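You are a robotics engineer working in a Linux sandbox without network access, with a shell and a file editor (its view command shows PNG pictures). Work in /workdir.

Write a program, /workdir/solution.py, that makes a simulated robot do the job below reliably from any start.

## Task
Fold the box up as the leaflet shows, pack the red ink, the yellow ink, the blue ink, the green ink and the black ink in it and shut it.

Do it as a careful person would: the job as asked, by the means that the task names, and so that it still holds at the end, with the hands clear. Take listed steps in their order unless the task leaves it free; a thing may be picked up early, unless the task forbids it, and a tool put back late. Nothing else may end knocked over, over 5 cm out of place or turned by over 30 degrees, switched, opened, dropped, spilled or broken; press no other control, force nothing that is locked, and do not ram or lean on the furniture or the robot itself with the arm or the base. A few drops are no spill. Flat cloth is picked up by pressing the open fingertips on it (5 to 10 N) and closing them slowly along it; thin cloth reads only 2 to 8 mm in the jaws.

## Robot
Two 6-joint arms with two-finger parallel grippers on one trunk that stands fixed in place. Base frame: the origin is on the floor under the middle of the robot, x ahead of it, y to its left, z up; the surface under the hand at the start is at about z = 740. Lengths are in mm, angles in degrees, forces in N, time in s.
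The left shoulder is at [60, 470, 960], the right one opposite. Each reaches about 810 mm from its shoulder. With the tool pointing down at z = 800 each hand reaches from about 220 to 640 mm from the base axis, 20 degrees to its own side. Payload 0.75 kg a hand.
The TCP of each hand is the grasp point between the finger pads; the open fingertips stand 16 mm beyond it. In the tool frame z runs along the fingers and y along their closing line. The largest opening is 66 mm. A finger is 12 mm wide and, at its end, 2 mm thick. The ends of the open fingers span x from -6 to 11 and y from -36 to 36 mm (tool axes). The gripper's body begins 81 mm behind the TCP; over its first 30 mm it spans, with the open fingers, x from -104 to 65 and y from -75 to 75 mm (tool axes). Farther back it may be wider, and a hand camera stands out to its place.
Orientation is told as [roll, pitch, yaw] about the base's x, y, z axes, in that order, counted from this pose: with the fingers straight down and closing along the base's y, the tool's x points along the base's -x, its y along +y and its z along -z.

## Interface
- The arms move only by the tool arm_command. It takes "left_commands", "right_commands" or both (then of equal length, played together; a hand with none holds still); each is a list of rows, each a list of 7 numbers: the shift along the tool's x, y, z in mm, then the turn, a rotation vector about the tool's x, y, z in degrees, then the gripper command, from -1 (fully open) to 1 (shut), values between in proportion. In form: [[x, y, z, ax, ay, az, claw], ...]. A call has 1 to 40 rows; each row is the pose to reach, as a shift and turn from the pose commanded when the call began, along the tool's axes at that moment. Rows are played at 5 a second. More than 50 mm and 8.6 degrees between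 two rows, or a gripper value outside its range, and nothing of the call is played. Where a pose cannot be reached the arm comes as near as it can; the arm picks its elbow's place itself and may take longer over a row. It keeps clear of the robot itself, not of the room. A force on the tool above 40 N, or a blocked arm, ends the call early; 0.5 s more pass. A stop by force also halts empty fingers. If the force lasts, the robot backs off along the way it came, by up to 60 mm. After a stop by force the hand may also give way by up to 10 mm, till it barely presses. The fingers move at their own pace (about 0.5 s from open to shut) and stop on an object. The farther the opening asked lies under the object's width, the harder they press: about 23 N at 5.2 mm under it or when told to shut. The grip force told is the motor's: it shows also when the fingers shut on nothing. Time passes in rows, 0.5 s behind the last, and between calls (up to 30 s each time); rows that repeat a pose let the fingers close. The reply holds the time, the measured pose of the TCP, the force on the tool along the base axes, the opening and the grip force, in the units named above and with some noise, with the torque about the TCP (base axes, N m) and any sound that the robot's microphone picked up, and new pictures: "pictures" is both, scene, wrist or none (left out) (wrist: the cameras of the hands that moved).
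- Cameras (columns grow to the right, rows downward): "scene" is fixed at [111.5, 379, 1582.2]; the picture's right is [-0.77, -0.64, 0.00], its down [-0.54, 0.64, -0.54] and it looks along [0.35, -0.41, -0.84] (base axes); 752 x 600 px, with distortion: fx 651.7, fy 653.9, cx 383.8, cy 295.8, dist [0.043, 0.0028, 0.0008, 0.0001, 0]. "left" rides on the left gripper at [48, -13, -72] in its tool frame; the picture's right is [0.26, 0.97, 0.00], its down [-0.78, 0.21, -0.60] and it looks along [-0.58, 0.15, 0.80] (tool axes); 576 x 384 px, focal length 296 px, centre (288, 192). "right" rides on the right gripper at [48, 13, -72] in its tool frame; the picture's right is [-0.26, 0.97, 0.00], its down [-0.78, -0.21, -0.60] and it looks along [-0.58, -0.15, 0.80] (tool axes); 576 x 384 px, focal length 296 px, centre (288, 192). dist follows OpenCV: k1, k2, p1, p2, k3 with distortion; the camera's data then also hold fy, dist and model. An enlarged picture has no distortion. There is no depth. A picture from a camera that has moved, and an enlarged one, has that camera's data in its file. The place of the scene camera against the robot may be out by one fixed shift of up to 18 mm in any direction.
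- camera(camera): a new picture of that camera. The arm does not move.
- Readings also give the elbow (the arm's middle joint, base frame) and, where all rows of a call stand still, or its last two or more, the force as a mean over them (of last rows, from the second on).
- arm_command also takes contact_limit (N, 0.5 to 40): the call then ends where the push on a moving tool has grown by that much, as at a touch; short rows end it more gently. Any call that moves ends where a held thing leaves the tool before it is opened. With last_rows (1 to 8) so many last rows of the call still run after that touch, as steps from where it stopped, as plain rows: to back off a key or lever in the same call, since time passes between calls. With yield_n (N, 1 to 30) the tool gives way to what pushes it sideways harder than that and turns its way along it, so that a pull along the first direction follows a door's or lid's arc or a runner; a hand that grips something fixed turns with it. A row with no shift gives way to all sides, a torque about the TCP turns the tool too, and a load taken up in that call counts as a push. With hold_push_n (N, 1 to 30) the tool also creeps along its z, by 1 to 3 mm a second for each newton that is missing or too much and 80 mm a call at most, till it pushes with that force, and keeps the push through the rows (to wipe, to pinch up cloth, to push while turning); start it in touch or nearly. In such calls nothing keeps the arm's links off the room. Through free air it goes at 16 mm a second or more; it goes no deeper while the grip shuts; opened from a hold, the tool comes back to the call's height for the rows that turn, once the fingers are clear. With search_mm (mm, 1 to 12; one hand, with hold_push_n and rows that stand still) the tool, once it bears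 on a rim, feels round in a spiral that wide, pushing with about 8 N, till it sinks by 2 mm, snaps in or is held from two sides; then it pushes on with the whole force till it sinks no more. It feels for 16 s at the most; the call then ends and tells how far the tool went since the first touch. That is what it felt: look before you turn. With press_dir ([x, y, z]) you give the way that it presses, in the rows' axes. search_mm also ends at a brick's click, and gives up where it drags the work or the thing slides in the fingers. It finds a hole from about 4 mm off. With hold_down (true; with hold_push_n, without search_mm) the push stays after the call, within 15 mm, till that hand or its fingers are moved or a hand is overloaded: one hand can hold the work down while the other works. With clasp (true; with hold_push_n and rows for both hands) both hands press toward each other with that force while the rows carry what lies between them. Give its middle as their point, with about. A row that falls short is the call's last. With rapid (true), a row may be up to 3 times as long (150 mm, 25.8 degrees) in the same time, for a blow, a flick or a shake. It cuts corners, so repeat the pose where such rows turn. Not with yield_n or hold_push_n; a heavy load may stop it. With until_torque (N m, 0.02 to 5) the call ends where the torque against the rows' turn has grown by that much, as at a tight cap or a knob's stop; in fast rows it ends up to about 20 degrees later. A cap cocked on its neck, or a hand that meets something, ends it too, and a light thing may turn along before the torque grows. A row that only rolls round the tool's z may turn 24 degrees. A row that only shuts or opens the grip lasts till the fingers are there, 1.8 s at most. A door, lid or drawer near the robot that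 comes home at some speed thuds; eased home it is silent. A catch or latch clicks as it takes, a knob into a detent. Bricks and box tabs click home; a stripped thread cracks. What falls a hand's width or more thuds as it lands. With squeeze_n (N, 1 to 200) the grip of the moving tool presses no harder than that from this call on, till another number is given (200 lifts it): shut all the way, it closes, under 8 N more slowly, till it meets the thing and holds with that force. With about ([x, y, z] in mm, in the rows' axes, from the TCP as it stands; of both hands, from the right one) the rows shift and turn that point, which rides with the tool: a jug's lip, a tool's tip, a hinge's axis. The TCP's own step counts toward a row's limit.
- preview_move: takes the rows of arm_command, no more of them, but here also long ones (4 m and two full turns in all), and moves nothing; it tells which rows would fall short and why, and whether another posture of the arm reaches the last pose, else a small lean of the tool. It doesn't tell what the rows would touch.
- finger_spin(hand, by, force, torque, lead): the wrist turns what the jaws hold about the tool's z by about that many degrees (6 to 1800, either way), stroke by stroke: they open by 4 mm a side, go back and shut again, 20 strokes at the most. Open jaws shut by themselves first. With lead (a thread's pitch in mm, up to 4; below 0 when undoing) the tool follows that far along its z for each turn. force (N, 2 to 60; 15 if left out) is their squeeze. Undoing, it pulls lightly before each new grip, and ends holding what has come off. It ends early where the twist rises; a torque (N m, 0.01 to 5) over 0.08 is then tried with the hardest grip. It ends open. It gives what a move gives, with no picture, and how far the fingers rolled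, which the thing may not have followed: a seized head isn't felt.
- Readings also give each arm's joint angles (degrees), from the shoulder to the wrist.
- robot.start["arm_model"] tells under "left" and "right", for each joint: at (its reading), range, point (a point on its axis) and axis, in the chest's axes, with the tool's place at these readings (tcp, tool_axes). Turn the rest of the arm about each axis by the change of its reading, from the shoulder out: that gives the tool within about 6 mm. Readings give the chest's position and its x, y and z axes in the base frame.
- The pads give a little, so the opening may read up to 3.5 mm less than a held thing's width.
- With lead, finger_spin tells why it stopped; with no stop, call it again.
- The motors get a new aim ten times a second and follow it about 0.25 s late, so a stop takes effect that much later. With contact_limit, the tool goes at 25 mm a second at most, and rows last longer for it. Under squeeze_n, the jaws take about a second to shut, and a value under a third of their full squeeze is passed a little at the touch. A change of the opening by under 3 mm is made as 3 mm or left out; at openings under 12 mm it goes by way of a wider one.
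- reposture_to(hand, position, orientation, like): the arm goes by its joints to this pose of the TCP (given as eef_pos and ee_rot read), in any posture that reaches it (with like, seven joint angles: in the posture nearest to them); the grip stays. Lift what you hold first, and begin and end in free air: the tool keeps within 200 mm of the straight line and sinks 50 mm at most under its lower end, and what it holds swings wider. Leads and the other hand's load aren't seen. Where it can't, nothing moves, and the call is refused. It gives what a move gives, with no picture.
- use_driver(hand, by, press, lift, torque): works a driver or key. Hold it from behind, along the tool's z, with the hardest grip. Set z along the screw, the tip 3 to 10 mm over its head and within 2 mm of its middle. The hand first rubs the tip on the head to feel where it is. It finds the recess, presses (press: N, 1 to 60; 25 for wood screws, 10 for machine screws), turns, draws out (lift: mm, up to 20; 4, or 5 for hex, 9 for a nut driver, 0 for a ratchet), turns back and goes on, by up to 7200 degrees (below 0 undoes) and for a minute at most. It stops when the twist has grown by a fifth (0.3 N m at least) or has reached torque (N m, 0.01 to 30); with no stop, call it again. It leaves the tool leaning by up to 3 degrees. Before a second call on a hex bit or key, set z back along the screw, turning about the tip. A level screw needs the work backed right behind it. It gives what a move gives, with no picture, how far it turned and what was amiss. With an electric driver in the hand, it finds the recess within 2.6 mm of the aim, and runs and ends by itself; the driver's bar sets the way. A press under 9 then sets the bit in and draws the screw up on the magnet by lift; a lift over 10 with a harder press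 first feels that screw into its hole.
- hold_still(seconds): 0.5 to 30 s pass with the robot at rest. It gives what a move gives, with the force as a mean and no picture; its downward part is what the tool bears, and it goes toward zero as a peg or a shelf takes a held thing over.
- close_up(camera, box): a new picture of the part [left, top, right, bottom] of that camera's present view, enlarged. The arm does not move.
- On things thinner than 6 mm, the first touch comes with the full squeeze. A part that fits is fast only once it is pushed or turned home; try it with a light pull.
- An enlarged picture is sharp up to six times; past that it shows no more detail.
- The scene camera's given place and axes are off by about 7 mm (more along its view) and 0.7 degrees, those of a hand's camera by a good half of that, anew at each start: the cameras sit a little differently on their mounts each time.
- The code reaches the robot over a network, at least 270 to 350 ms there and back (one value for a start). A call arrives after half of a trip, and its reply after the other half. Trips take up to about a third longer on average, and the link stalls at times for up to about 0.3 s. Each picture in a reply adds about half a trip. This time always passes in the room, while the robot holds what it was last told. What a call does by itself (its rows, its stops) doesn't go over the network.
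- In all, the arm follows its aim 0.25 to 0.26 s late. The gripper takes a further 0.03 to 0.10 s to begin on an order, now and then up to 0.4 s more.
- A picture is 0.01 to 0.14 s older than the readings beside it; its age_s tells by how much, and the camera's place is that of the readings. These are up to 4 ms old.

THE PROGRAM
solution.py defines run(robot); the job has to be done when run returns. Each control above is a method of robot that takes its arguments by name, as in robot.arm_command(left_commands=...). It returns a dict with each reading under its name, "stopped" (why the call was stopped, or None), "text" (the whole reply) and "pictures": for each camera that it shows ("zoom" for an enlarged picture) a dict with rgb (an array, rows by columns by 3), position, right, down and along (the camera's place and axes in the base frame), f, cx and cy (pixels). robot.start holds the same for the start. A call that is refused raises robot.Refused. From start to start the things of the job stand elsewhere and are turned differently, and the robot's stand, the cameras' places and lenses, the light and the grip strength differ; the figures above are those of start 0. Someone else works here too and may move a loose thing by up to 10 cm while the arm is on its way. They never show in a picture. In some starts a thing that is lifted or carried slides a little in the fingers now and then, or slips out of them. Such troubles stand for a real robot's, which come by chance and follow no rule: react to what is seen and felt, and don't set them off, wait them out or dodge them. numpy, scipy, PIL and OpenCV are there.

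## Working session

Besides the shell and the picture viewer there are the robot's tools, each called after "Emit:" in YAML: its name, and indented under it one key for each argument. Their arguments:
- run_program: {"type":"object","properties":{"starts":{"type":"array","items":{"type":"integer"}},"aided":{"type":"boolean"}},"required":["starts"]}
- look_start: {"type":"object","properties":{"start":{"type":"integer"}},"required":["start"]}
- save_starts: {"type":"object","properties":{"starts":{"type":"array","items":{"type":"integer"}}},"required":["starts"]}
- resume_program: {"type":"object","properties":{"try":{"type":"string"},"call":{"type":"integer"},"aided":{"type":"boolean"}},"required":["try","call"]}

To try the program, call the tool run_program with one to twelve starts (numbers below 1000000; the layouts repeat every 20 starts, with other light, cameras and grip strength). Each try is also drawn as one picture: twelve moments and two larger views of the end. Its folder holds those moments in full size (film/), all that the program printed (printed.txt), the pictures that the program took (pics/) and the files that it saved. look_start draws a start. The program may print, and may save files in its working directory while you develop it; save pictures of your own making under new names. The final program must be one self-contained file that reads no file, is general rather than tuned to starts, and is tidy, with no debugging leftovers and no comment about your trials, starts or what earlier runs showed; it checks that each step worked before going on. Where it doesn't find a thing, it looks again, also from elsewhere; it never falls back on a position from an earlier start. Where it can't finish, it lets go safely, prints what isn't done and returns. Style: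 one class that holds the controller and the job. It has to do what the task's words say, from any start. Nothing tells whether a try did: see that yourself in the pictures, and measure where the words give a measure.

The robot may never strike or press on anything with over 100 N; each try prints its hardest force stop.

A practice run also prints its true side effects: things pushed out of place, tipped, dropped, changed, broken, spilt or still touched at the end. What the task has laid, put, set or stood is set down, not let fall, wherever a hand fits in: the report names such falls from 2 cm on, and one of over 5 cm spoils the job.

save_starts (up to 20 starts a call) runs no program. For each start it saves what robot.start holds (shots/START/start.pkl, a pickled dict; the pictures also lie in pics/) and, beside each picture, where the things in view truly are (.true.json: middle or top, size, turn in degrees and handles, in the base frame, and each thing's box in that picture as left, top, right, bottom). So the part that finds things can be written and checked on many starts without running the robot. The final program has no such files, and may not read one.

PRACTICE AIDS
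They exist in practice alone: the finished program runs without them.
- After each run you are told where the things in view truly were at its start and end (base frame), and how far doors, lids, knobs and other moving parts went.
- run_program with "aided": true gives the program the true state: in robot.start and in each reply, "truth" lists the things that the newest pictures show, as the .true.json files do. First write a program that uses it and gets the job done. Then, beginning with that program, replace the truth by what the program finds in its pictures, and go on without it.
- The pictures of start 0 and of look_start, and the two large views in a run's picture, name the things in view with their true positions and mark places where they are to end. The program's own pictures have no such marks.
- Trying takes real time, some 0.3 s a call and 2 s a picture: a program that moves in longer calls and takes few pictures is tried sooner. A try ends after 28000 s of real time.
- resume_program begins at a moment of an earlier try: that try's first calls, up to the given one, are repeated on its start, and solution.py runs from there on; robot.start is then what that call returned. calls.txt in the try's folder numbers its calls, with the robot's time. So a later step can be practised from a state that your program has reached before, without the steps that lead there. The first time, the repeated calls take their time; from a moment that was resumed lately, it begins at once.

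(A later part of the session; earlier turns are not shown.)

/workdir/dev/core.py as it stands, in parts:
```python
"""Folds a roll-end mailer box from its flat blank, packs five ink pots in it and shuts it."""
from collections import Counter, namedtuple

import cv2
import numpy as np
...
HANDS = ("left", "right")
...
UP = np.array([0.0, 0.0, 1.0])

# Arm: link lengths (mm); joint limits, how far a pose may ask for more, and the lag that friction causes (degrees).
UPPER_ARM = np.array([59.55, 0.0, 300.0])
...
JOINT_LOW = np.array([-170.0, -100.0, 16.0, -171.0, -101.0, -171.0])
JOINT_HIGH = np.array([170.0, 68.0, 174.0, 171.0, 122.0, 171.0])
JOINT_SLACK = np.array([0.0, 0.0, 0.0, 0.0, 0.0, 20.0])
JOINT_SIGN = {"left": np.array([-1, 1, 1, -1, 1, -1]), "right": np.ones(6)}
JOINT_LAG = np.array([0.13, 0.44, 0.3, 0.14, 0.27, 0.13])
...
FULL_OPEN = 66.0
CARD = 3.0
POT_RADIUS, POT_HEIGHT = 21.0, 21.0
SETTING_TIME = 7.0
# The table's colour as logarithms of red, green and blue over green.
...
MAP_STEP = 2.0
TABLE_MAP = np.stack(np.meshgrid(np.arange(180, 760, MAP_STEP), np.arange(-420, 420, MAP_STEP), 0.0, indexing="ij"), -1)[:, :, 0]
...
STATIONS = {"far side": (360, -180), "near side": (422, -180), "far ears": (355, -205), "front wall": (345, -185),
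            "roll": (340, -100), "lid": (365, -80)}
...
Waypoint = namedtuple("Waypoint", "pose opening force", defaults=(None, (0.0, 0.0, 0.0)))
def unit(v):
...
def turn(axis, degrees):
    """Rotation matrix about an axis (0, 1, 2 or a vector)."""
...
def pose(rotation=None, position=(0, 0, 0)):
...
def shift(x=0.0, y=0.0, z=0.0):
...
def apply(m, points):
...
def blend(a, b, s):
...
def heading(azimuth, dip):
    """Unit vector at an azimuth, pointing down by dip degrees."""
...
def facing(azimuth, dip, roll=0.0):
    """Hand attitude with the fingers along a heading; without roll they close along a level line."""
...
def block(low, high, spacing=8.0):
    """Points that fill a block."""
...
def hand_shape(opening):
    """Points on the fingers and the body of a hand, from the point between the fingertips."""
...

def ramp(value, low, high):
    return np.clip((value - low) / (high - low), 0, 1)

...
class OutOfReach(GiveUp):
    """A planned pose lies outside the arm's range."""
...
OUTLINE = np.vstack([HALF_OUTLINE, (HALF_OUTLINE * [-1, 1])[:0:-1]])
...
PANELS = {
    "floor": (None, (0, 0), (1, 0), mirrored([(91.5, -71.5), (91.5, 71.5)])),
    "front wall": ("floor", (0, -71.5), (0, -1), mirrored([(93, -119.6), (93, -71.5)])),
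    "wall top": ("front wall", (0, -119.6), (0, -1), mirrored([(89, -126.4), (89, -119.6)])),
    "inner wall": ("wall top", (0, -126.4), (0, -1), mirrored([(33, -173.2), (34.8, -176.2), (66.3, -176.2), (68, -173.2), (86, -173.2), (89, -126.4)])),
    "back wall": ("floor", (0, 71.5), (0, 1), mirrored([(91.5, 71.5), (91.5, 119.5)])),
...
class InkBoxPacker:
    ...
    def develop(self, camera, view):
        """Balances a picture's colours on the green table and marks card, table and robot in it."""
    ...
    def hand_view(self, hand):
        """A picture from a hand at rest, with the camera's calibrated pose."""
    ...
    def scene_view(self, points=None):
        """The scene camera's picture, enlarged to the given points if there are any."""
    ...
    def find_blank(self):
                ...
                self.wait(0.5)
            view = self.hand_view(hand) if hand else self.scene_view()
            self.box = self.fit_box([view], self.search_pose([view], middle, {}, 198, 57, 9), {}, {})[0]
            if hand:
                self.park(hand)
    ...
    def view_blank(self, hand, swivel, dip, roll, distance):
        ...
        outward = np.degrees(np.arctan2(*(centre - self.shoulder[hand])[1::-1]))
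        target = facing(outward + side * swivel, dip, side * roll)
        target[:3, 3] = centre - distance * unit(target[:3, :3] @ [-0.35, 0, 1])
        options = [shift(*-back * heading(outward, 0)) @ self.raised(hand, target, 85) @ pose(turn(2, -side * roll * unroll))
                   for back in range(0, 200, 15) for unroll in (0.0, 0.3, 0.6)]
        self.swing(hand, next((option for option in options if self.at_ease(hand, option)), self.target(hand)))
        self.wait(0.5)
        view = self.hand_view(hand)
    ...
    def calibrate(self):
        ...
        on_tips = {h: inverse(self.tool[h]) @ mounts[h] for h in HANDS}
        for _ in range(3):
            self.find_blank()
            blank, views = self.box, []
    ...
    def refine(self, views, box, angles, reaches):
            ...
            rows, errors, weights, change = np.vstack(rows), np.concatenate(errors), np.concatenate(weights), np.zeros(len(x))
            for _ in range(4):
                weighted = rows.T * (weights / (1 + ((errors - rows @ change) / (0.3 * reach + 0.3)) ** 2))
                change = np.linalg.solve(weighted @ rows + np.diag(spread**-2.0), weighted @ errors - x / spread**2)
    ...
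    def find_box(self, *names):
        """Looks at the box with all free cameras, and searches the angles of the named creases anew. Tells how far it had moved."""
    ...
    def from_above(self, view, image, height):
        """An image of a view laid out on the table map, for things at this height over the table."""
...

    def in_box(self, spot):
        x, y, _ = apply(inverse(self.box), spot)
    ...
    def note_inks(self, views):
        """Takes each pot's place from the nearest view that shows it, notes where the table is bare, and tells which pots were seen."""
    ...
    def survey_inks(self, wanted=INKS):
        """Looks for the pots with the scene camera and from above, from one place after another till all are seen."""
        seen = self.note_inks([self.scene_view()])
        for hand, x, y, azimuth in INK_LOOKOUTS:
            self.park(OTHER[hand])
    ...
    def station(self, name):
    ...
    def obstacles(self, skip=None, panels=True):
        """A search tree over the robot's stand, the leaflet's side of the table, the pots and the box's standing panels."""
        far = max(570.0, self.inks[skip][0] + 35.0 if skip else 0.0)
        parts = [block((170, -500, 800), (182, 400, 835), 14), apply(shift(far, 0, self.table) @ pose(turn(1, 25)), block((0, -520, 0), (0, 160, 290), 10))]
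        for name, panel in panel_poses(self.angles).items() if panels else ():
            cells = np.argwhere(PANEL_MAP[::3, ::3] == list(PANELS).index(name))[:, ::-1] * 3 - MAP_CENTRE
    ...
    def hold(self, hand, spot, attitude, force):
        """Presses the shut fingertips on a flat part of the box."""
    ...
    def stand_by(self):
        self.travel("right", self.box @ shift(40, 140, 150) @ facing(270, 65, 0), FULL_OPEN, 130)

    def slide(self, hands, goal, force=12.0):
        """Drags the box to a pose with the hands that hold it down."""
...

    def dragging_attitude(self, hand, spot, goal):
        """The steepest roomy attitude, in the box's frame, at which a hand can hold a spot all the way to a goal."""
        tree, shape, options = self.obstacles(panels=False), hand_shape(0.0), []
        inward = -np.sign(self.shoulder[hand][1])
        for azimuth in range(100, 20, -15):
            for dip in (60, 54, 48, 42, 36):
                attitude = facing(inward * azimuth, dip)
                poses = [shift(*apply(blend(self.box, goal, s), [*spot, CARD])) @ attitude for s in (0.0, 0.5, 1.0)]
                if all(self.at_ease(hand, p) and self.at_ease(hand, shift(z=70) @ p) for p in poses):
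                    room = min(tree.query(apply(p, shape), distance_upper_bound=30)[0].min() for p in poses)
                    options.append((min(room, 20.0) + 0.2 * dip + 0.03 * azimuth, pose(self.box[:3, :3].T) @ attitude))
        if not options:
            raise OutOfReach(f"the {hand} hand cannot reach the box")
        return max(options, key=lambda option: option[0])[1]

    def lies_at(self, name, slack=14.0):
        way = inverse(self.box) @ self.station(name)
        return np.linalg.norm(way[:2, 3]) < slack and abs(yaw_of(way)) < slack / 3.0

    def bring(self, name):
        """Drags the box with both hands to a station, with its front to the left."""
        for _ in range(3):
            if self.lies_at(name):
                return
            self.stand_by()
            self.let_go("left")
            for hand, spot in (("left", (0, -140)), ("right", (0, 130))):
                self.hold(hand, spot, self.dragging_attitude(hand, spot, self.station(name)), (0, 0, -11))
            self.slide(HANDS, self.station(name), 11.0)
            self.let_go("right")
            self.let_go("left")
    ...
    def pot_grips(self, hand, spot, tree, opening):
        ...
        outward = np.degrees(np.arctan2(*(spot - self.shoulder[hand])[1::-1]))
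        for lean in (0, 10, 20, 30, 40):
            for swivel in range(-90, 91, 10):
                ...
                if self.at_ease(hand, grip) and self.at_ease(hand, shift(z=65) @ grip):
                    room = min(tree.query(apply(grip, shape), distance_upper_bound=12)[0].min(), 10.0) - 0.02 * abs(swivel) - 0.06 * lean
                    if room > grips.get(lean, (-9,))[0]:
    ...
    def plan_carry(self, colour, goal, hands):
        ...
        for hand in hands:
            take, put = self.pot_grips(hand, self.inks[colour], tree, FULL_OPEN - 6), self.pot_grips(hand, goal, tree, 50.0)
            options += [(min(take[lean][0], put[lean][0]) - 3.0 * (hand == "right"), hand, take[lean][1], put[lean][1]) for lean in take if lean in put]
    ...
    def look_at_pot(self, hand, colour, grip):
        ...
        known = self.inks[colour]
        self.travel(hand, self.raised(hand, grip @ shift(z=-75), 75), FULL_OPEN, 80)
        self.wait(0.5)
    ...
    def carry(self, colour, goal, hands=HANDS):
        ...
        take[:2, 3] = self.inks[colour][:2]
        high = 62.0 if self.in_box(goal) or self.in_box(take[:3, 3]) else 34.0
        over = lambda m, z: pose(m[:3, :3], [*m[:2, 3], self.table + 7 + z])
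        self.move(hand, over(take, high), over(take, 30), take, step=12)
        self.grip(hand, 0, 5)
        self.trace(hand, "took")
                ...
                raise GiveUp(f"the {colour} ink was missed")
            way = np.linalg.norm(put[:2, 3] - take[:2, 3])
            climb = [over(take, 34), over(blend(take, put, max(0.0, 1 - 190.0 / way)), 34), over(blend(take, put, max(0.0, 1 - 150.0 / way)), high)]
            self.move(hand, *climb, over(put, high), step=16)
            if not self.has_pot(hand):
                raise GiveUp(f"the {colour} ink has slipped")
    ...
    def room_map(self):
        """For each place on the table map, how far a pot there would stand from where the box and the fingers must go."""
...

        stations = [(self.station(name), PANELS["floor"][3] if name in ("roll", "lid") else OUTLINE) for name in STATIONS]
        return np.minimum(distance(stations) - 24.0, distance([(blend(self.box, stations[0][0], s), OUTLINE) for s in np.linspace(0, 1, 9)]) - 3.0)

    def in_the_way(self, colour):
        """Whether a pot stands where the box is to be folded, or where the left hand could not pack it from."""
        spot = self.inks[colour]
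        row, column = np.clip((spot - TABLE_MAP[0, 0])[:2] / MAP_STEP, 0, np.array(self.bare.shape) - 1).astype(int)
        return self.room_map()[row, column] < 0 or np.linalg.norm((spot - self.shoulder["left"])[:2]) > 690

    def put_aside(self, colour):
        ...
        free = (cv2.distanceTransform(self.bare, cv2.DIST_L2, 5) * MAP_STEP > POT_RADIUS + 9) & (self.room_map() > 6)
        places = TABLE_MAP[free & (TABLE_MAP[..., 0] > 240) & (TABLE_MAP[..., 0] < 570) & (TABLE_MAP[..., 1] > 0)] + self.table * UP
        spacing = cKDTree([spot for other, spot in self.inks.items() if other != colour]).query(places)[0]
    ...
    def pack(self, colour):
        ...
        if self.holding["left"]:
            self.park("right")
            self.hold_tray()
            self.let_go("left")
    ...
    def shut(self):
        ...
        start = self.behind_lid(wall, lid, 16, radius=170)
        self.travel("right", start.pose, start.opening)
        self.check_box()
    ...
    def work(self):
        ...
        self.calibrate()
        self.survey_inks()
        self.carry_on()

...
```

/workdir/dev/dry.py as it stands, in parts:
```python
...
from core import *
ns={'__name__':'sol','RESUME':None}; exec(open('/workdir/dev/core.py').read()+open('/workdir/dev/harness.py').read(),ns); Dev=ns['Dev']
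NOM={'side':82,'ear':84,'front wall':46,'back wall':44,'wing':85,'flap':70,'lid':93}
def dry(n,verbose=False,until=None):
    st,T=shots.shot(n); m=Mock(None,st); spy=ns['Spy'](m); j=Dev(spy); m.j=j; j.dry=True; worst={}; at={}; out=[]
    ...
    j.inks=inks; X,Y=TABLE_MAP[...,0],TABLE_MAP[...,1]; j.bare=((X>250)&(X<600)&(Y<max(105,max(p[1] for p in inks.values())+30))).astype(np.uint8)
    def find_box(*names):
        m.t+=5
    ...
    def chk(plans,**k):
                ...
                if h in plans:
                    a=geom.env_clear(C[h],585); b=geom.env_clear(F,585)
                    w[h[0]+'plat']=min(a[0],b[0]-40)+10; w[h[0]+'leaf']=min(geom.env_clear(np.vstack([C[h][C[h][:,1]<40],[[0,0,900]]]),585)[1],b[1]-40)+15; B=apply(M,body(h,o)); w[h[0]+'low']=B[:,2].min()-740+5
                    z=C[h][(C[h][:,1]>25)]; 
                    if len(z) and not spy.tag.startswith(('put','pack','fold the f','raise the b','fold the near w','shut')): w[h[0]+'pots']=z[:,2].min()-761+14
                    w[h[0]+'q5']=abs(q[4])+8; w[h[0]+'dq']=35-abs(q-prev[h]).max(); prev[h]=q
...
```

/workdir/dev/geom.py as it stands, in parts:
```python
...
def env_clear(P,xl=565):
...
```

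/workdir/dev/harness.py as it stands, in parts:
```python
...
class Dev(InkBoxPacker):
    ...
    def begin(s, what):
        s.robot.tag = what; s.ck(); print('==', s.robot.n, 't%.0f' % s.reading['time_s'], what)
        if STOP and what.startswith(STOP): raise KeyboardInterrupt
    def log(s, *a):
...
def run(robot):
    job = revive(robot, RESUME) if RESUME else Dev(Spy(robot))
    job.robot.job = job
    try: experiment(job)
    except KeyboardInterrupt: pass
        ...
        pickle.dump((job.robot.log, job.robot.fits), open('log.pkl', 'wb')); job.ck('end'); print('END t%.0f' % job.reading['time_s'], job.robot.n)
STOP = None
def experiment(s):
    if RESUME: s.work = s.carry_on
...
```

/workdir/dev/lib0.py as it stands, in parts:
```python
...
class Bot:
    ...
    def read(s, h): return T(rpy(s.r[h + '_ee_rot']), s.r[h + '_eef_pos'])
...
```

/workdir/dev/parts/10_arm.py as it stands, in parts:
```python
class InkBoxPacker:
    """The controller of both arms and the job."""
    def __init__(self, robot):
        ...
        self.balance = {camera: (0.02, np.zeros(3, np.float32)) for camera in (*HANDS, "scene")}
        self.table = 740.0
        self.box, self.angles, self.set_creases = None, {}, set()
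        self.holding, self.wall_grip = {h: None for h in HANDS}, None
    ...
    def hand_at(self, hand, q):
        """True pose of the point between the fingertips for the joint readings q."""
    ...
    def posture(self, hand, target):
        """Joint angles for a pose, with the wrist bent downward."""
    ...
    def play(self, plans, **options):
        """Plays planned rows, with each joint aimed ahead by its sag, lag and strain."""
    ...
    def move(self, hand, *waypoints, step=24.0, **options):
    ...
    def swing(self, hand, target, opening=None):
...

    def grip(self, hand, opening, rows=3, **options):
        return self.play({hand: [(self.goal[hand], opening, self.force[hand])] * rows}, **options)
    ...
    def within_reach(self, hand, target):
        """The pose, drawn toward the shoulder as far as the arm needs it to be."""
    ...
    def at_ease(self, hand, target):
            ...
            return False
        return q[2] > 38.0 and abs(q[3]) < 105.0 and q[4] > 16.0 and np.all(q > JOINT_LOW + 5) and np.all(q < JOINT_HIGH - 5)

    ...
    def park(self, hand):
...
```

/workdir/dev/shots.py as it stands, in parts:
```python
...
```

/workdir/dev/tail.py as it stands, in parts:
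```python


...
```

View /workdir/v.png

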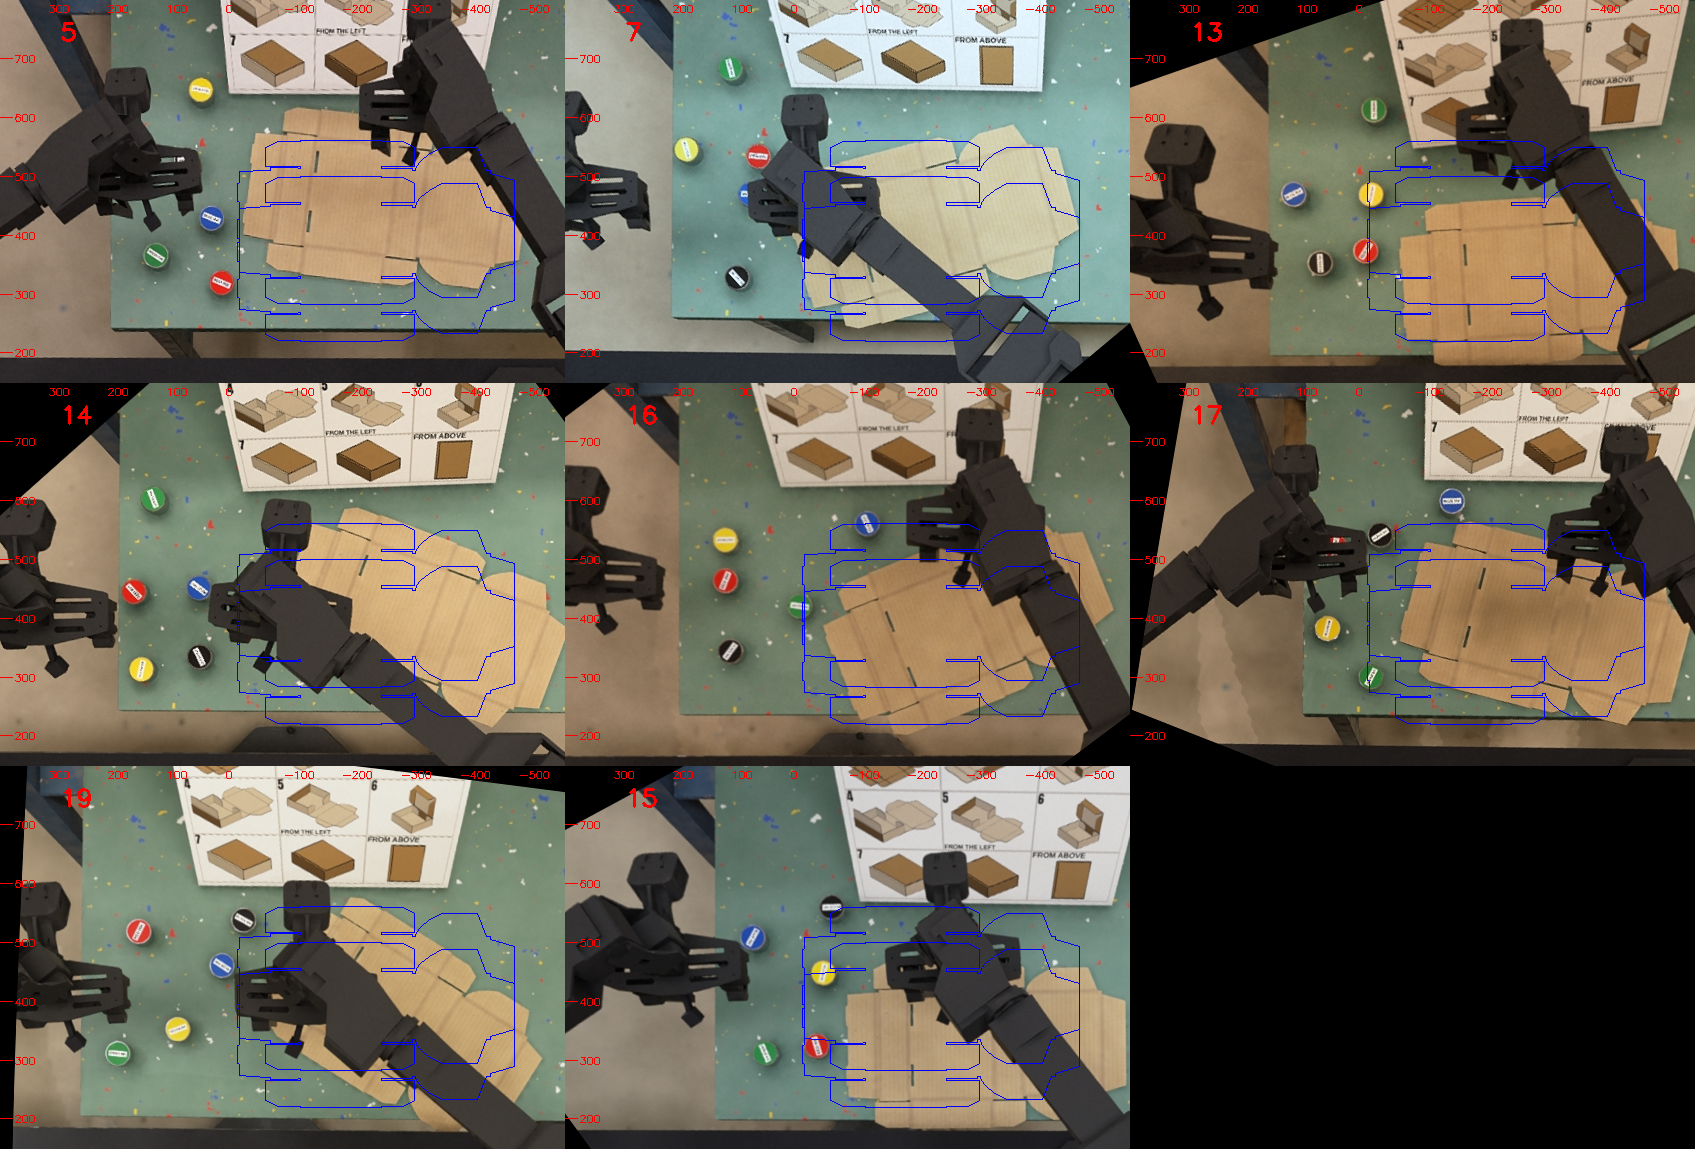

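```bash
cd /workdir/dev; python - <<'E'
def sub(p,a,b,n=1):
    s=open('parts/'+p).read(); assert s.count(a)>=1,(p,a); open('parts/'+p,'w').write(s.replace(a,b))
# leaflet
sub('10_arm.py',"        self.table = 740.0\n","        self.table, self.leaflet = 740.0, (560.0, 160.0)\n")
sub('45_inks.py',"    def in_box(self, spot):","""    def find_leaflet(self, view):
        \"\"\"Notes how far away the foot of the leaflet stands, and how far it reaches to the left.\"\"\"
        red, green, blue = np.moveaxis(self.from_above(view, view["level"], 0.0), -1, 0)
        table = self.from_above(view, view["clues"], 0.0)[..., 3] > 0.5
        paper = (green > np.median(green[table]) + 0.2) & (red - green > -0.06) & (blue - green > -0.16)
        foot = cv2.morphologyEx((table[:-8] & paper[6:-2] & paper[8:]).astype(np.uint8), cv2.MORPH_OPEN, np.ones((1, 9)))
        row = np.argmax(foot.sum(1) * (TABLE_MAP[:-8, 0, 0] > 480))
        if foot[row].sum() * MAP_STEP > 80:
            _, runs = cv2.connectedComponents(cv2.morphologyEx(paper[row + 6:row + 10].any(0, keepdims=True).astype(np.uint8), cv2.MORPH_CLOSE, np.ones((1, 25))))
            self.leaflet = TABLE_MAP[row + 3, np.nonzero(runs[0] == np.median(runs[0][foot[row] > 0]) // 1)[0].max(), :2]

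    def in_box(self, spot):""")
sub('50_hold.py',"""        far = max(570.0, self.inks[skip][0] + 35.0 if skip else 0.0)
        parts = [block((170, -500, 800), (182, 400, 835), 14), apply(shift(far, 0, self.table) @ pose(turn(1, 25)), block((0, -520, 0), (0, 160, 290), 10))]
""","""        leaning = shift(*self.leaflet, self.table) @ pose(turn(1, 25))
        parts = [block((100, -500, 800), (182, 400, 835), 14), apply(leaning, block((-4, -520, 0), (-4, 8, 330), 10))]
""")
sub('50_hold.py',"the leaflet's side of the table,","the leaflet,")
# calibration lookouts
sub('30_calib.py',"""        target = facing(outward + side * swivel, dip, side * roll)
        target[:3, 3] = centre - distance * unit(target[:3, :3] @ [-0.35, 0, 1])
        options = [shift(*-back * heading(outward, 0)) @ self.raised(hand, target, 85) @ pose(turn(2, -side * roll * unroll))
                   for back in range(0, 200, 15) for unroll in (0.0, 0.3, 0.6)]
        self.swing(hand, next((option for option in options if self.at_ease(hand, option)), self.target(hand)))
""","""        tree, shape = self.obstacles(), hand_shape(FULL_OPEN)
        for back, ease in sorted(product(range(0, 160, 15), (1.0, 0.75, 0.5, 0.25)), key=lambda option: option[0] - 150 * option[1]):
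            target = facing(outward + side * swivel * ease, dip + 15 * (1 - ease), side * roll * ease)
            target[:3, 3] = centre - distance * unit(target[:3, :3] @ [-0.35, 0, 1]) - back * heading(outward, 0)
            target = self.raised(hand, target, 85)
            if self.at_ease(hand, target) and clearance(tree, target, shape, 40) > 35:
                self.swing(hand, target)
                break
""")
sub('00_head.py',"from collections import Counter, namedtuple\n","from collections import Counter, namedtuple\nfrom itertools import product\n")
sub('00_head.py',"def ramp(",'''def clearance(tree, hand_pose, shape, enough):
    """How far a hand stays from the points of a search tree, up to `enough` mm."""
    return min(tree.query(apply(hand_pose, shape), distance_upper_bound=enough)[0].min(), enough)


def ramp(''')
sub('70_pack.py',"min(tree.query(apply(grip, shape), distance_upper_bound=12)[0].min(), 10.0)","clearance(tree, grip, shape, 10.0)")
sub('30_calib.py',"""            view = self.hand_view(hand) if hand else self.scene_view()
""","""            view = self.hand_view(hand) if hand else self.scene_view()
            self.find_leaflet(view)
""")
sub('45_inks.py',"""        seen = self.note_inks([self.scene_view()])
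""","""        view = self.scene_view()
        self.find_leaflet(view)
        seen = self.note_inks([view])
""")
# dragging
s=open('parts/50_hold.py').read(); i=s.index("    def dragging_attitude"); k=s.index("    def lies_at")
s=s[:i]+'''    def dragging_attitude(self, hand, spot, goal):
        """The steepest roomy attitude, in the box's frame, at which a hand can hold a spot all the way to a goal; or None."""
        tree, shape, options = self.obstacles(panels=False), hand_shape(0.0), []
        inward = -np.sign(self.shoulder[hand][1])
        for azimuth, dip in product(range(100, 20, -15), (60, 54, 48, 42, 36)):
            attitude = facing(inward * azimuth, dip)
            poses = [shift(*apply(blend(self.box, goal, s), [*spot, CARD])) @ attitude for s in (0.0, 0.5, 1.0)]
            if all(self.at_ease(hand, p) and self.at_ease(hand, shift(z=70) @ p) for p in poses):
                room = min(clearance(tree, p, shape, 20.0) for p in poses)
                options.append((room + 0.2 * dip + 0.03 * azimuth, pose(self.box[:3, :3].T) @ attitude))
        return max(options, key=lambda option: option[0])[1] if options else None

    def plan_drag(self, station):
        """How far toward a station the box can be dragged in one go, and each hand's spot and attitude for that."""
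        for spots, share in product(({"left": (0, -140), "right": (0, 130)}, {"right": (0, 20)}, {"left": (0, -50)}), (1.0, 0.5)):
            goal = blend(self.box, station, share)
            if len(spots) == 1:
                goal[:3, :3] = self.box[:3, :3]
            holds = {hand: (spot, self.dragging_attitude(hand, spot, goal)) for hand, spot in spots.items()}
            if all(attitude is not None for _, attitude in holds.values()):
                return goal, holds
        raise OutOfReach("no hand reaches the box")

'''+s[k:]
s=s.replace('''        for _ in range(3):
            if self.lies_at(name):''','''        for _ in range(4):
            if self.lies_at(name):''')
s=s.replace('''            for hand, spot in (("left", (0, -140)), ("right", (0, 130))):
                self.hold(hand, spot, self.dragging_attitude(hand, spot, self.station(name)), (0, 0, -11))
            self.slide(HANDS, self.station(name), 11.0)
''','''            goal, holds = self.plan_drag(self.station(name))
            for hand, (spot, attitude) in holds.items():
                self.hold(hand, spot, attitude, (0, 0, -11))
            self.slide(list(holds), goal, 11.0)
''')
s=s.replace('''self.travel("right", self.box @ shift(40, 140, 150) @ facing(270, 65, 0), FULL_OPEN, 130)''','''self.travel("right", self.within_reach("right", self.box @ shift(40, 140, 150) @ facing(270, 65, 0)), FULL_OPEN, 130)''')
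open('parts/50_hold.py','w').write(s)
# glide
sub('10_arm.py',"    def grip(self, hand",'''    def glide(self, hand, places, target):
        """Takes the fingertips through places to a pose, with the wrist's joints turning evenly all the way."""
        start, end = self.goal[hand], self.posture(hand, target)
        path = np.array([self.target(hand)[:3, 3], *places, target[:3, 3]])
        lengths = np.r_[0.0, np.cumsum(np.linalg.norm(np.diff(path, axis=0), axis=1))]
        count, rows = 1 + int(max(lengths[-1] / 16.0, np.abs(end - start).max() / 4.5)), []
        for s in np.arange(1, count + 1) / count:
            q, place = start + s * (end - start), [np.interp(s * lengths[-1], lengths, column) for column in path.T]
            q[:3] = least_squares(lambda arm: self.hand_at(hand, np.r_[arm, q[3:]])[:3, 3] - place, q[:3], bounds=(JOINT_LOW[:3], JOINT_HIGH[:3])).x
            rows.append((q, self.opening[hand], np.zeros(3)))
        return self.play({hand: rows})

    def grip(self, hand''')
sub('70_pack.py','''            way = np.linalg.norm(put[:2, 3] - take[:2, 3])
            climb = [over(take, 34), over(blend(take, put, max(0.0, 1 - 190.0 / way)), 34), over(blend(take, put, max(0.0, 1 - 150.0 / way)), high)]
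            self.move(hand, *climb, over(put, high), step=16)
''','''            way = max(np.linalg.norm(put[:2, 3] - take[:2, 3]), 1.0)
            self.move(hand, over(take, LOW_CARRY), step=12)
            self.glide(hand, [over(blend(take, put, max(0.0, 1 - left / way)), z)[:3, 3] for left, z in ((190.0, LOW_CARRY), (150.0, high))], over(put, high))
''')
sub('70_pack.py',"high = 62.0 if self.in_box(goal) or self.in_box(take[:3, 3]) else 34.0","high = HIGH_CARRY if self.in_box(goal) or self.in_box(take[:3, 3]) else LOW_CARRY")
sub('00_head.py',"SETTING_TIME","# How high a pot is carried: over the other pots, and over the box's walls.\nLOW_CARRY, HIGH_CARRY = 36.0, 64.0\nSETTING_TIME")
sub('70_pack.py','''        stations = [(self.station(name), PANELS["floor"][3] if name in ("roll", "lid") else OUTLINE) for name in STATIONS]
''','''        outlines = {"near side": np.maximum(OUTLINE, [-112, -999]), "roll": PANELS["floor"][3], "lid": PANELS["floor"][3]}
        stations = [(self.station(name), outlines.get(name, OUTLINE)) for name in STATIONS]
''')
sub('70_pack.py','''        """Whether a pot stands where the box is to be folded, or where the left hand could not pack it from."""
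        spot = self.inks[colour]
        row, column = np.clip((spot - TABLE_MAP[0, 0])[:2] / MAP_STEP, 0, np.array(self.bare.shape) - 1).astype(int)
        return self.room_map()[row, column] < 0 or np.linalg.norm((spot - self.shoulder["left"])[:2]) > 690
''','''        """Whether a pot stands where the box is to be folded."""
        row, column = np.clip((self.inks[colour] - TABLE_MAP[0, 0])[:2] / MAP_STEP, 0, np.array(self.bare.shape) - 1).astype(int)
        return self.room_map()[row, column] < 0
''')
sub('70_pack.py',"(TABLE_MAP[..., 0] < 570)","(TABLE_MAP[..., 0] < 590)")
sub('70_pack.py',"for lean in (0, 10, 20, 30, 40):","for lean in (0, 10, 20, 30, 40, 50):")
E
python build.py; python - <<'E'
import sys; sys.path.insert(0,'/workdir/dev')
import shots, numpy as np
from core import *
for n in range(20):
    st,T=shots.shot(n); j=InkBoxPacker(shots.Still(st)); v=j.develop('scene',dict(st['pictures']['scene'],pose=j.scene_pose)); j.find_leaflet(v); print(n,j.leaflet,end='; ')
E
```

```text
0 [630.  96.]; 1 [606.  18.]; 2 [ 614. -130.]; 3 (560.0, 160.0); 4 [590.  44.]; 5 [638.  70.]; 6 [586.  88.]; 7 [648.  16.]; 8 [636.  46.]; 9 [634.  -6.]; 10 [636. 116.]; 11 [580.  52.]; 12 [598.  24.]; 13 (560.0, 160.0); 14 [622. -12.]; 15 [ 566. -280.]; 16 [624.  36.]; 17 [ 630. -102.]; 18 [632.  18.]; 19 [ 592. -156.]; 
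```

```bash
cd /workdir/dev; cat > ed.py <<'E'
def sub(p,a,b):
    import glob
    p=glob.glob('/workdir/dev/parts/'+p+'*')[0] if not p.endswith('.py') or p[0].isdigit() else '/workdir/dev/'+p
    s=open(p).read(); assert s.count(a)>=1,(p,a); open(p,'w').write(s.replace(a,b))
def between(p,a,b,new):
    import glob
    p=glob.glob('/workdir/dev/parts/'+p+'*')[0]
    s=open(p).read(); i=s.index(a); k=s.index(b,i+1) if b else len(s); open(p,'w').write(s[:i]+new+s[k:])
E
python - <<'E'
from ed import *
sub('30',"            self.find_leaflet(view)\n","")
sub('45',"""        view = self.scene_view()
        self.find_leaflet(view)
        seen = self.note_inks([view])
""","""        seen = self.note_inks([self.scene_view()])
""")
sub('90',"        self.survey_inks()\n","        self.find_leaflet(self.scene_view())\n        self.survey_inks()\n")
between('45','        red, green, blue = np.moveaxis(self.from_above(view, view["level"]',"    def in_box",'''        red, green, blue = np.moveaxis(self.from_above(view, view["level"], 0.0), -1, 0)
        _, _, hidden, table = np.moveaxis(self.from_above(view, view["clues"], 0.0) > 0.5, -1, 0)
        paper = (green > np.median(green[table]) + 0.2) & (red - green > -0.06) & (blue - green > -0.16)
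        foot = cv2.morphologyEx((table[:-8] & paper[6:-2] & paper[8:]).astype(np.uint8), cv2.MORPH_OPEN, np.ones((1, 9)))
        row = np.argmax(foot.sum(1) * (TABLE_MAP[:-8, 0, 0] > 480))
        if foot[row].sum() * MAP_STEP > 80:
            middle = int(np.median(np.nonzero(foot[row])))
            beside = ~(paper | hidden)[row + 5:row + 15, middle:].any(0)
            self.leaflet = TABLE_MAP[row + 3, middle + np.r_[beside[:-1], True].argmax(), :2]

''') if False else None
between('45','        red, green, blue = np.moveaxis(self.from_above(view, view["level"]',"    def in_box",'''        red, green, blue = np.moveaxis(self.from_above(view, view["level"], 0.0), -1, 0)
        _, _, hidden, table = np.moveaxis(self.from_above(view, view["clues"], 0.0) > 0.5, -1, 0)
        paper = (green > np.median(green[table]) + 0.2) & (red - green > -0.06) & (blue - green > -0.16)
        foot = cv2.morphologyEx((table[:-8] & paper[6:-2] & paper[8:]).astype(np.uint8), cv2.MORPH_OPEN, np.ones((1, 9)))
        row = np.argmax(foot.sum(1) * (TABLE_MAP[:-8, 0, 0] > 480))
        if foot[row].sum() * MAP_STEP > 80:
            middle = int(np.median(np.nonzero(foot[row])[0]))
            beside = np.convolve((paper | hidden)[row + 5:row + 15, middle:].any(0), np.ones(7), "same") == 0
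            self.leaflet = TABLE_MAP[row + 3, middle + np.r_[beside[:-1], True].argmax() - 3, :2]

''')
sub('dry.py',"    def find_box(*names):","    j.leaflet=LEAF[n]\n    def find_box(*names):")
sub('dry.py',"def dry(","LEAF=[(630,96),(606,40),(614,0),(610,0),(590,44),(638,0),(586,88),(648,16),(636,46),(634,-6),(636,116),(580,52),(598,24),(566,-70),(622,-12),(566,-105),(624,36),(630,-102),(632,18),(592,65)]\ndef dry(")
sub('dry.py',"geom.env_clear(C[h],585); b=geom.env_clear(F,585)","geom.env_clear(C[h],LEAF[n][0]); b=geom.env_clear(F,LEAF[n][0])")
sub('dry.py',"C[h][C[h][:,1]<40],[[0,0,900]]]),585)","C[h][C[h][:,1]<LEAF[n][1]+10],[[0,0,900]]]),LEAF[n][0])")
sub('dry.py',"""if len(z) and not spy.tag.startswith(('put','pack','fold the f','raise the b','fold the near w','shut')): w[h[0]+'pots']=z[:,2].min()-761+14""",
 """pots=[p for c,p in j.inks.items() if c not in spy.tag and c not in j.packed]
                    if pots: w[h[0]+'pots']=12+min(np.linalg.norm(np.maximum(np.c_[np.linalg.norm(C[h][:,:2]-p[:2],axis=1)-21,C[h][:,2]-761],0),axis=1).min() for p in pots)""")
E
python build.py; python - <<'E'
import sys; sys.path.insert(0,'/workdir/dev')
import shots, numpy as np
from core import *
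for n in range(20):
    st,T=shots.shot(n); j=InkBoxPacker(shots.Still(st)); v=j.develop('scene',dict(st['pictures']['scene'],pose=j.scene_pose)); j.find_leaflet(v); print(n,j.leaflet,end='; ')
E
cat > dall <<'E'
cd /workdir/dev; (python dry.py "range(0,20,2)" > /tmp/d1 2>&1 &  python dry.py "range(1,20,2)" > /tmp/d2 2>&1; wait); cat /tmp/d1 /tmp/d2 | grep -v "side up hands=1[789][^ ]*$\|front ear in hands=1[67][^ ]*$\|rlow=20[^ ]*$" | cut -c1-330
E
chmod +x dall; ./dall
```

```text
0 [630.  98.]; 1 [606.  64.]; 2 [614.   4.]; 3 (560.0, 160.0); 4 [590.  46.]; 5 [638.  12.]; 6 [586.  92.]; 7 [648.  20.]; 8 [636.  50.]; 9 [634.  -2.]; 10 [636. 118.]; 11 [580.  54.]; 12 [598. 136.]; 13 (560.0, 160.0); 14 [622.  -6.]; 15 [566. -98.]; 16 [624.  40.]; 17 [ 630. -100.]; 18 [632.  20.]; 19 [592.  66.]; # 0 time 1120 [] [' green left -0.3 [456. 235. 747.] [407. -54. 750.] [ 0.3 -0.2 -0.9]', ' black left 0.1 [619. 200. 747.] [365. -81. 750.] [ 0.3 -0.1 -0.9]']
# 2 time 1142 [] [' green left -0.3 [444. 155. 747.] [407. -54. 750.] [ 0.3 -0.2 -0.9]']
    pack the yellow ink lfree=16[-40,-77,69]
    pack the blue ink lfree=20[-77,-85,71]
    shut the lid rfree=6[8,197,90]
# 4 time 1133 [] [' black left 0.1 [390.  72. 747.] [365. -81. 750.] [ 0.2 -0.3 -0.9]']
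    pack the blue ink lfree=20[-86,-87,71]
# 6 time 1126 [] [' black left 0.1 [572. 141. 747.] [365. -81. 750.] [ 0.3 -0.2 -0.9]']
# 8 time 1134 [] [' green left -0.3 [540.  88. 747.] [407. -54. 750.] [ 0.3 -0.2 -0.9]', ' black left 0.1 [483. 190. 747.] [365. -81. 750.] [ 0.3 -0.2 -0.9]']
    pack the blue ink lfree=20[-77,-85,71]
# 10 time 1153 [] [' black left 0.1 [516. 154. 747.] [365. -81. 750.] [ 0.3 -0.2 -0.9]']
# 12 time 1135 [] [' green left -0.3 [289. 195. 747.] [407. -54. 750.] [-0.  -0.3 -0.9]', ' black left 0.1 [390. 164. 747.] [365. -81. 750.] [ 0.3 -0.2 -0.9]']
    pack the red ink lplat=19[83,-126,7]
# 14 time 1160 [] [' green left -0.3 [593. 135. 747.] [407. -54. 750.] [ 0.3 -0.2 -0.9]', ' black right 2.6 [333.  57. 747.] [365. -81. 750.] [ 0.1  0.2 -1. ]']
    pack the blue ink lfree=19[-58,-92,71]
    shut the lid rfree=5[20,173,74]
# 16 time 1178 [] [' blue left -2.3 [560.   2. 747.] [323. -54. 750.] [ 0.5 -0.4 -0.8]', ' black left 0.1 [349. 105. 747.] [365. -81. 750.] [ 0.2 -0.3 -0.9]']
    fold the near back ear in lpots=19[-30,-160,5]
    fold the near front ear in lpots=19[-30,-160,5] hands=16[56,-92,23]
    fold the far front ear in lpots=19[-30,-160,5]
    pack the blue ink lfree=18[-49,-31,67]
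# 18 time 1133 [] [' green left -0.3 [410. 166. 747.] [407. -54. 750.] [ 0.3 -0.2 -0.9]', ' black left 0.1 [319.  94. 747.] [365. -81. 750.] [ 0.2 -0.3 -0.9]']
    pack the blue ink lfree=19[-64,-93,71]
# 1 time 1139 [] [' red left -0.6 [642. 124. 747.] [ 323. -108.  750.] [ 0.4 -0.3 -0.9]', ' green right 1.9 [318. 143. 747.] [407. -54. 750.] [ 0.2  0.5 -0.9]', ' black left 0.1 [478. 125. 747.] [365. -81. 750.] [ 0.3 -0.2 -0.9]']
    pack the yellow ink lfree=18[32,-80,64]
    pack the blue ink lfree=19[-110,-93,71]
# 3 time 1115 [] [' green left -0.3 [492.  45. 747.] [407. -54. 750.] [ 0.2 -0.2 -0.9]', ' black left 0.1 [607. 144. 747.] [365. -81. 750.] [ 0.3 -0.2 -0.9]']
# 5 time 989 ['Trying to pack the yellow ink: no hand reaches both the yellow ink and its place'] []
# 7 time 996 ['Trying to pack the green ink: no hand reaches both the green ink and its place'] []
    pack the blue ink lfree=19[-58,-93,71]
# 9 time 1158 [] [' green right 1.9 [392. 104. 747.] [407. -54. 750.] [ 0.3  0.4 -0.9]', ' black left 0.1 [520.  98. 747.] [365. -81. 750.] [ 0.3 -0.2 -0.9]']
    fold the near back ear in lpots=18[-30,-160,5]
    fold the near front ear in lpots=18[-30,-160,5] hands=16[56,-92,23]
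    fold the far front ear in lpots=18[-30,-160,5]
# 11 time 1103 [] [' green left -0.3 [403. 196. 747.] [407. -54. 750.] [ 0.2 -0.3 -0.9]', ' black left 0.1 [490. 200. 747.] [365. -81. 750.] [ 0.3 -0.2 -0.9]']
    pack the blue ink lfree=18[-96,-92,71]
# 13 time 1162 [] [' green right -3.7 [601. -33. 747.] [407. -54. 750.] [ 0.5  0.4 -0.8]', ' black right 2.6 [347.  57. 747.] [365. -81. 750.] [ 0.1  0.2 -1. ]']
    pack the green ink rleaf=-33[-236,-47,7] rfree=16[-198,-17,80]
    shut the lid rfree=5[20,173,74]
# 15 time 1196 [] [' black left 0.1 [440.  46. 747.] [365. -81. 750.] [ 0.2 -0.3 -0.9]']
    fold the near back ear in lpots=18[-30,-160,5]
    fold the near front ear in lpots=18[-30,-160,5] hands=16[56,-92,23]
    fold the far front ear in lpots=18[-30,-160,5]
# 17 time 1218 [] [' black left -1.6 [568.   2. 747.] [365. -81. 750.] [ 0.5 -0.4 -0.8]']
    put the black ink aside lpots=19[-92,-283,7]
    stand the far side up llow=19[10,-145,5]
# 19 time 1185 [] [' green left -0.3 [300. 179. 747.] [407. -54. 750.] [ 0.1 -0.3 -0.9]', ' black left -1.6 [558.   2. 747.] [365. -81. 750.] [ 0.5 -0.4 -0.8]']
    fold the near back ear in lpots=19[-30,-160,5]
    fold the near front ear in lpots=19[-30,-160,5] hands=16[56,-92,23]
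    fold the far front ear in lpots=19[-30,-160,5]
    pack the yellow ink lfree=13[22,-74,66]
```

```bash
cd /workdir/dev; python - <<'E'
import sys; sys.path.insert(0,'/workdir/dev')
import shots, numpy as np
from core import *
np.set_printoptions(precision=0,suppress=True)
for n in range(20):
    st,T=shots.shot(n); j=InkBoxPacker(shots.Still(st)); print(n,j.shoulder['left'],j.shoulder['right'],end=' | ')
print()
for n,p in ((5,(635,45)),(7,(654,96)),(13,(601,-33))):
    st,T=shots.shot(n); j=InkBoxPacker(shots.Still(st)); spot=np.array([*p,747.]); o=np.degrees(np.arctan2(*(spot-j.shoulder['left'])[1::-1]))
    for lean in (30,35,40,45,50,55,60):
        try: print(n,lean,j.posture('left',shift(*spot)@facing(o,90-lean)),j.posture('left',shift(*spot+65*UP)@facing(o,90-lean)))
        except OutOfReach: print(n,lean,'no')
E
```

```text
0 [ 60. 470. 960.] [  60. -470.  960.] | 1 [ 60. 470. 960.] [  60. -470.  960.] | 2 [ 60. 470. 960.] [  60. -470.  960.] | 3 [ 60. 470. 960.] [  60. -470.  960.] | 4 [ 60. 470. 960.] [  60. -470.  960.] | 5 [ 60. 470. 960.] [  60. -470.  960.] | 6 [ 60. 470. 960.] [  60. -470.  960.] | 7 [ 60. 470. 960.] [  60. -470.  960.] | 8 [ 60. 470. 960.] [  60. -470.  960.] | 9 [ 60. 470. 960.] [  60. -470.  960.] | 10 [ 60. 470. 960.] [  60. -470.  960.] | 11 [ 60. 470. 960.] [  60. -470.  960.] | 12 [ 60. 470. 960.] [  60. -470.  960.] | 13 [ 60. 470. 960.] [  60. -470.  960.] | 14 [ 60. 470. 960.] [  60. -470.  960.] | 15 [ 60. 470. 960.] [  60. -470.  960.] | 16 [ 60. 470. 960.] [  60. -470.  960.] | 17 [ 60. 470. 960.] [  60. -470.  960.] | 18 [ 60. 470. 960.] [  60. -470.  960.] | 19 [ 60. 470. 960.] [  60. -470.  960.] | 
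5 30 no
5 35 no
5 40 [-36.  67.  45.   0.  28.   0.] [-36.  60.  46.   0.  34.   0.]
5 45 [-36.  64.  52.   0.  18.   0.] [-36.  57.  54.   0.  24.   0.]
5 50 [-36.  63.  58.   0.   9.  -0.] [-36.  55.  60.   0.  14.   0.]
5 55 no
5 60 no
7 30 no
7 35 [-32.  66.  44.   0.  35.   0.] [-32.  59.  44.   0.  41.   0.]
7 40 [-32.  63.  53.   0.  24.   0.] [-32.  56.  53.   0.  31.   0.]
7 45 [-32.  61.  59.   0.  15.   0.] [-32.  54.  60.   0.  21.   0.]
7 50 [-32.  60.  64.   0.   6.   0.] [-32.  53.  66.   0.  12.   0.]
7 55 no
7 60 no
13 30 no
13 35 no
13 40 no
13 45 no
13 50 no
13 55 no
13 60 no
```

```bash
cd /workdir/dev; python - <<'E'
from ed import *
sub('10',"return q[2] > 38.0 and abs(q[3]) < 105.0 and q[4] > 16.0 and np.all(q > JOINT_LOW + 5) and np.all(q < JOINT_HIGH - 5)","return np.all(q > EASY_LOW) and np.all(q < EASY_HIGH)")
sub('00',"JOINT_SIGN =","EASY_LOW = np.array([-165.0, -95.0, 36.0, -105.0, 14.0, -166.0])\nEASY_HIGH = np.array([165.0, 67.0, 169.0, 105.0, 117.0, 166.0])\nJOINT_SIGN =")
sub('00',"joint limits, how far a pose may ask for more, and the lag","joint limits, how far a pose may ask for more, the easy range, and the lag")
sub('70',"for lean in (0, 10, 20, 30, 40, 50):","for lean in (0, 10, 20, 30, 35, 40, 45, 50):")
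sub('70',"tree, FULL_OPEN - 6)","tree, 56.0)")
sub('70',"FULL_OPEN, 80)","FULL_OPEN, 95)")
sub('70',"""        self.move(hand, over(take, high), over(take, 30), take, step=12)
""","""        opening = FULL_OPEN if clearance(self.obstacles(colour), take, hand_shape(FULL_OPEN), 9.0) > 6.0 else 55.0
        self.move(hand, Waypoint(over(take, high), opening), over(take, 30), take, step=12)
""")
sub('75','self.travel("right", start.pose, start.opening)','self.park("right")\n        self.travel("right", start.pose, start.opening)')
E
python build.py; ./dall | grep -v "lpots=1[89]"
```

```text
# 0 time 1116 [] [' green left -0.3 [456. 235. 747.] [407. -54. 750.] [ 0.3 -0.2 -0.9]', ' black left 0.1 [619. 200. 747.] [365. -81. 750.] [ 0.3 -0.1 -0.9]']
# 2 time 1143 [] [' green left -0.3 [444. 155. 747.] [407. -54. 750.] [ 0.3 -0.2 -0.9]']
# 4 time 1131 [] [' black left 0.1 [390.  72. 747.] [365. -81. 750.] [ 0.2 -0.3 -0.9]']
# 6 time 1121 [] [' black left 0.1 [572. 141. 747.] [365. -81. 750.] [ 0.3 -0.2 -0.9]']
# 8 time 1131 [] [' green left -0.3 [540.  88. 747.] [407. -54. 750.] [ 0.3 -0.2 -0.9]', ' black left 0.1 [483. 190. 747.] [365. -81. 750.] [ 0.3 -0.2 -0.9]']
# 10 time 1150 [] [' black left 0.1 [516. 154. 747.] [365. -81. 750.] [ 0.3 -0.2 -0.9]']
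# 12 time 1133 [] [' green left -0.3 [289. 195. 747.] [407. -54. 750.] [ 0.1 -0.3 -0.9]', ' black left 0.1 [390. 164. 747.] [365. -81. 750.] [ 0.3 -0.2 -0.9]']
    pack the red ink lplat=19[83,-126,7]
# 14 time 1160 [] [' green left -0.3 [593. 135. 747.] [407. -54. 750.] [ 0.3 -0.2 -0.9]', ' black right 2.6 [333.  57. 747.] [365. -81. 750.] [ 0.1  0.2 -1. ]']
# 16 time 1172 [] [' blue right 2.3 [560.   2. 747.] [323. -54. 750.] [ 0.4  0.3 -0.9]', ' black left 0.1 [349. 105. 747.] [365. -81. 750.] [ 0.2 -0.3 -0.9]']
# 18 time 1150 [] [' green left -0.3 [410. 166. 747.] [407. -54. 750.] [ 0.3 -0.2 -0.9]', ' black right 2.6 [319.  94. 747.] [365. -81. 750.] [ 0.1  0.2 -1. ]']
# 1 time 1135 [] [' red left -0.2 [642. 124. 747.] [ 323. -108.  750.] [ 0.5 -0.3 -0.8]', ' green right 1.9 [318. 143. 747.] [407. -54. 750.] [ 0.2  0.5 -0.9]', ' black left 0.1 [478. 125. 747.] [365. -81. 750.] [ 0.3 -0.2 -0.9]']
# 3 time 1131 [] [' green right 0.2 [492.  45. 747.] [407. -54. 750.] [ 0.1  0.5 -0.9]', ' black left 0.1 [607. 144. 747.] [365. -81. 750.] [ 0.3 -0.2 -0.9]']
# 5 time 1169 [] [' green right 1.9 [360. 119. 747.] [407. -54. 750.] [ 0.2  0.4 -0.9]', ' black left 0.1 [519.  68. 747.] [365. -81. 750.] [ 0.3 -0.2 -0.9]']
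# 7 time 1122 [] [' green left -1.5 [654.  96. 747.] [407. -54. 750.] [ 0.5 -0.3 -0.8]', ' black right 2.6 [309.  82. 747.] [365. -81. 750.] [ 0.1  0.2 -1. ]']
# 9 time 1154 [] [' green right 1.9 [392. 104. 747.] [407. -54. 750.] [ 0.3  0.4 -0.9]', ' black left 0.1 [520.  98. 747.] [365. -81. 750.] [ 0.3 -0.2 -0.9]']
# 11 time 1104 [] [' green left -0.3 [403. 196. 747.] [407. -54. 750.] [ 0.3 -0.2 -0.9]', ' black left 0.1 [490. 200. 747.] [365. -81. 750.] [ 0.3 -0.2 -0.9]']
# 13 time 1160 [] [' green right -2.4 [601. -33. 747.] [407. -54. 750.] [ 0.4  0.4 -0.8]', ' black right 2.6 [347.  57. 747.] [365. -81. 750.] [ 0.1  0.2 -1. ]']
    pack the green ink rleaf=-30[-236,-47,7] rfree=8[-208,-15,80]
# 15 time 1184 [] [' black left 0.1 [440.  46. 747.] [365. -81. 750.] [ 0.2 -0.3 -0.9]']
    put the black ink aside lpots=14[-124,-291,7]
# 17 time 1174 [] [' black left -0.7 [568.   2. 747.] [365. -81. 750.] [ 0.4 -0.3 -0.9]']
    cal rdq=13[83,63,106]
# 19 time 1203 [] [' green right 1.9 [300. 179. 747.] [407. -54. 750.] [ 0.2  0.5 -0.9]', ' black left -0.7 [558.   2. 747.] [365. -81. 750.] [ 0.4 -0.3 -0.9]']
```

```bash
cd /workdir/dev; python - <<'E'
from ed import *
sub('harness.py',"        if STOP and what.startswith(STOP): raise KeyboardInterrupt","        s.robot.troubles = getattr(s.robot.job, '_tr', 0) + (what == 'find the box again'); s._tr = s.robot.troubles\n        if STOP and what.startswith(STOP) or s._tr > MAXTR or s.reading['time_s'] > MAXT: raise KeyboardInterrupt")
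sub('harness.py',"STOP = None\n","STOP = None; MAXTR = 4; MAXT = 2200\n")
sub('harness.py',"    job.robot.job = job\n","    job.robot.job = job; job._tr = 0\n")
E
python build.py; python dry.py [11] | head -3; python build.py dev
```

```text
# 11 time 1104 [] [' green left -0.3 [403. 196. 747.] [407. -54. 750.] [ 0.3 -0.2 -0.9]', ' black left 0.1 [490. 200. 747.] [365. -81. 750.] [ 0.3 -0.2 -0.9]']
    stand the near side up hands=18[32,44,25]
    fold the near front ear in hands=16[56,-92,23]
```

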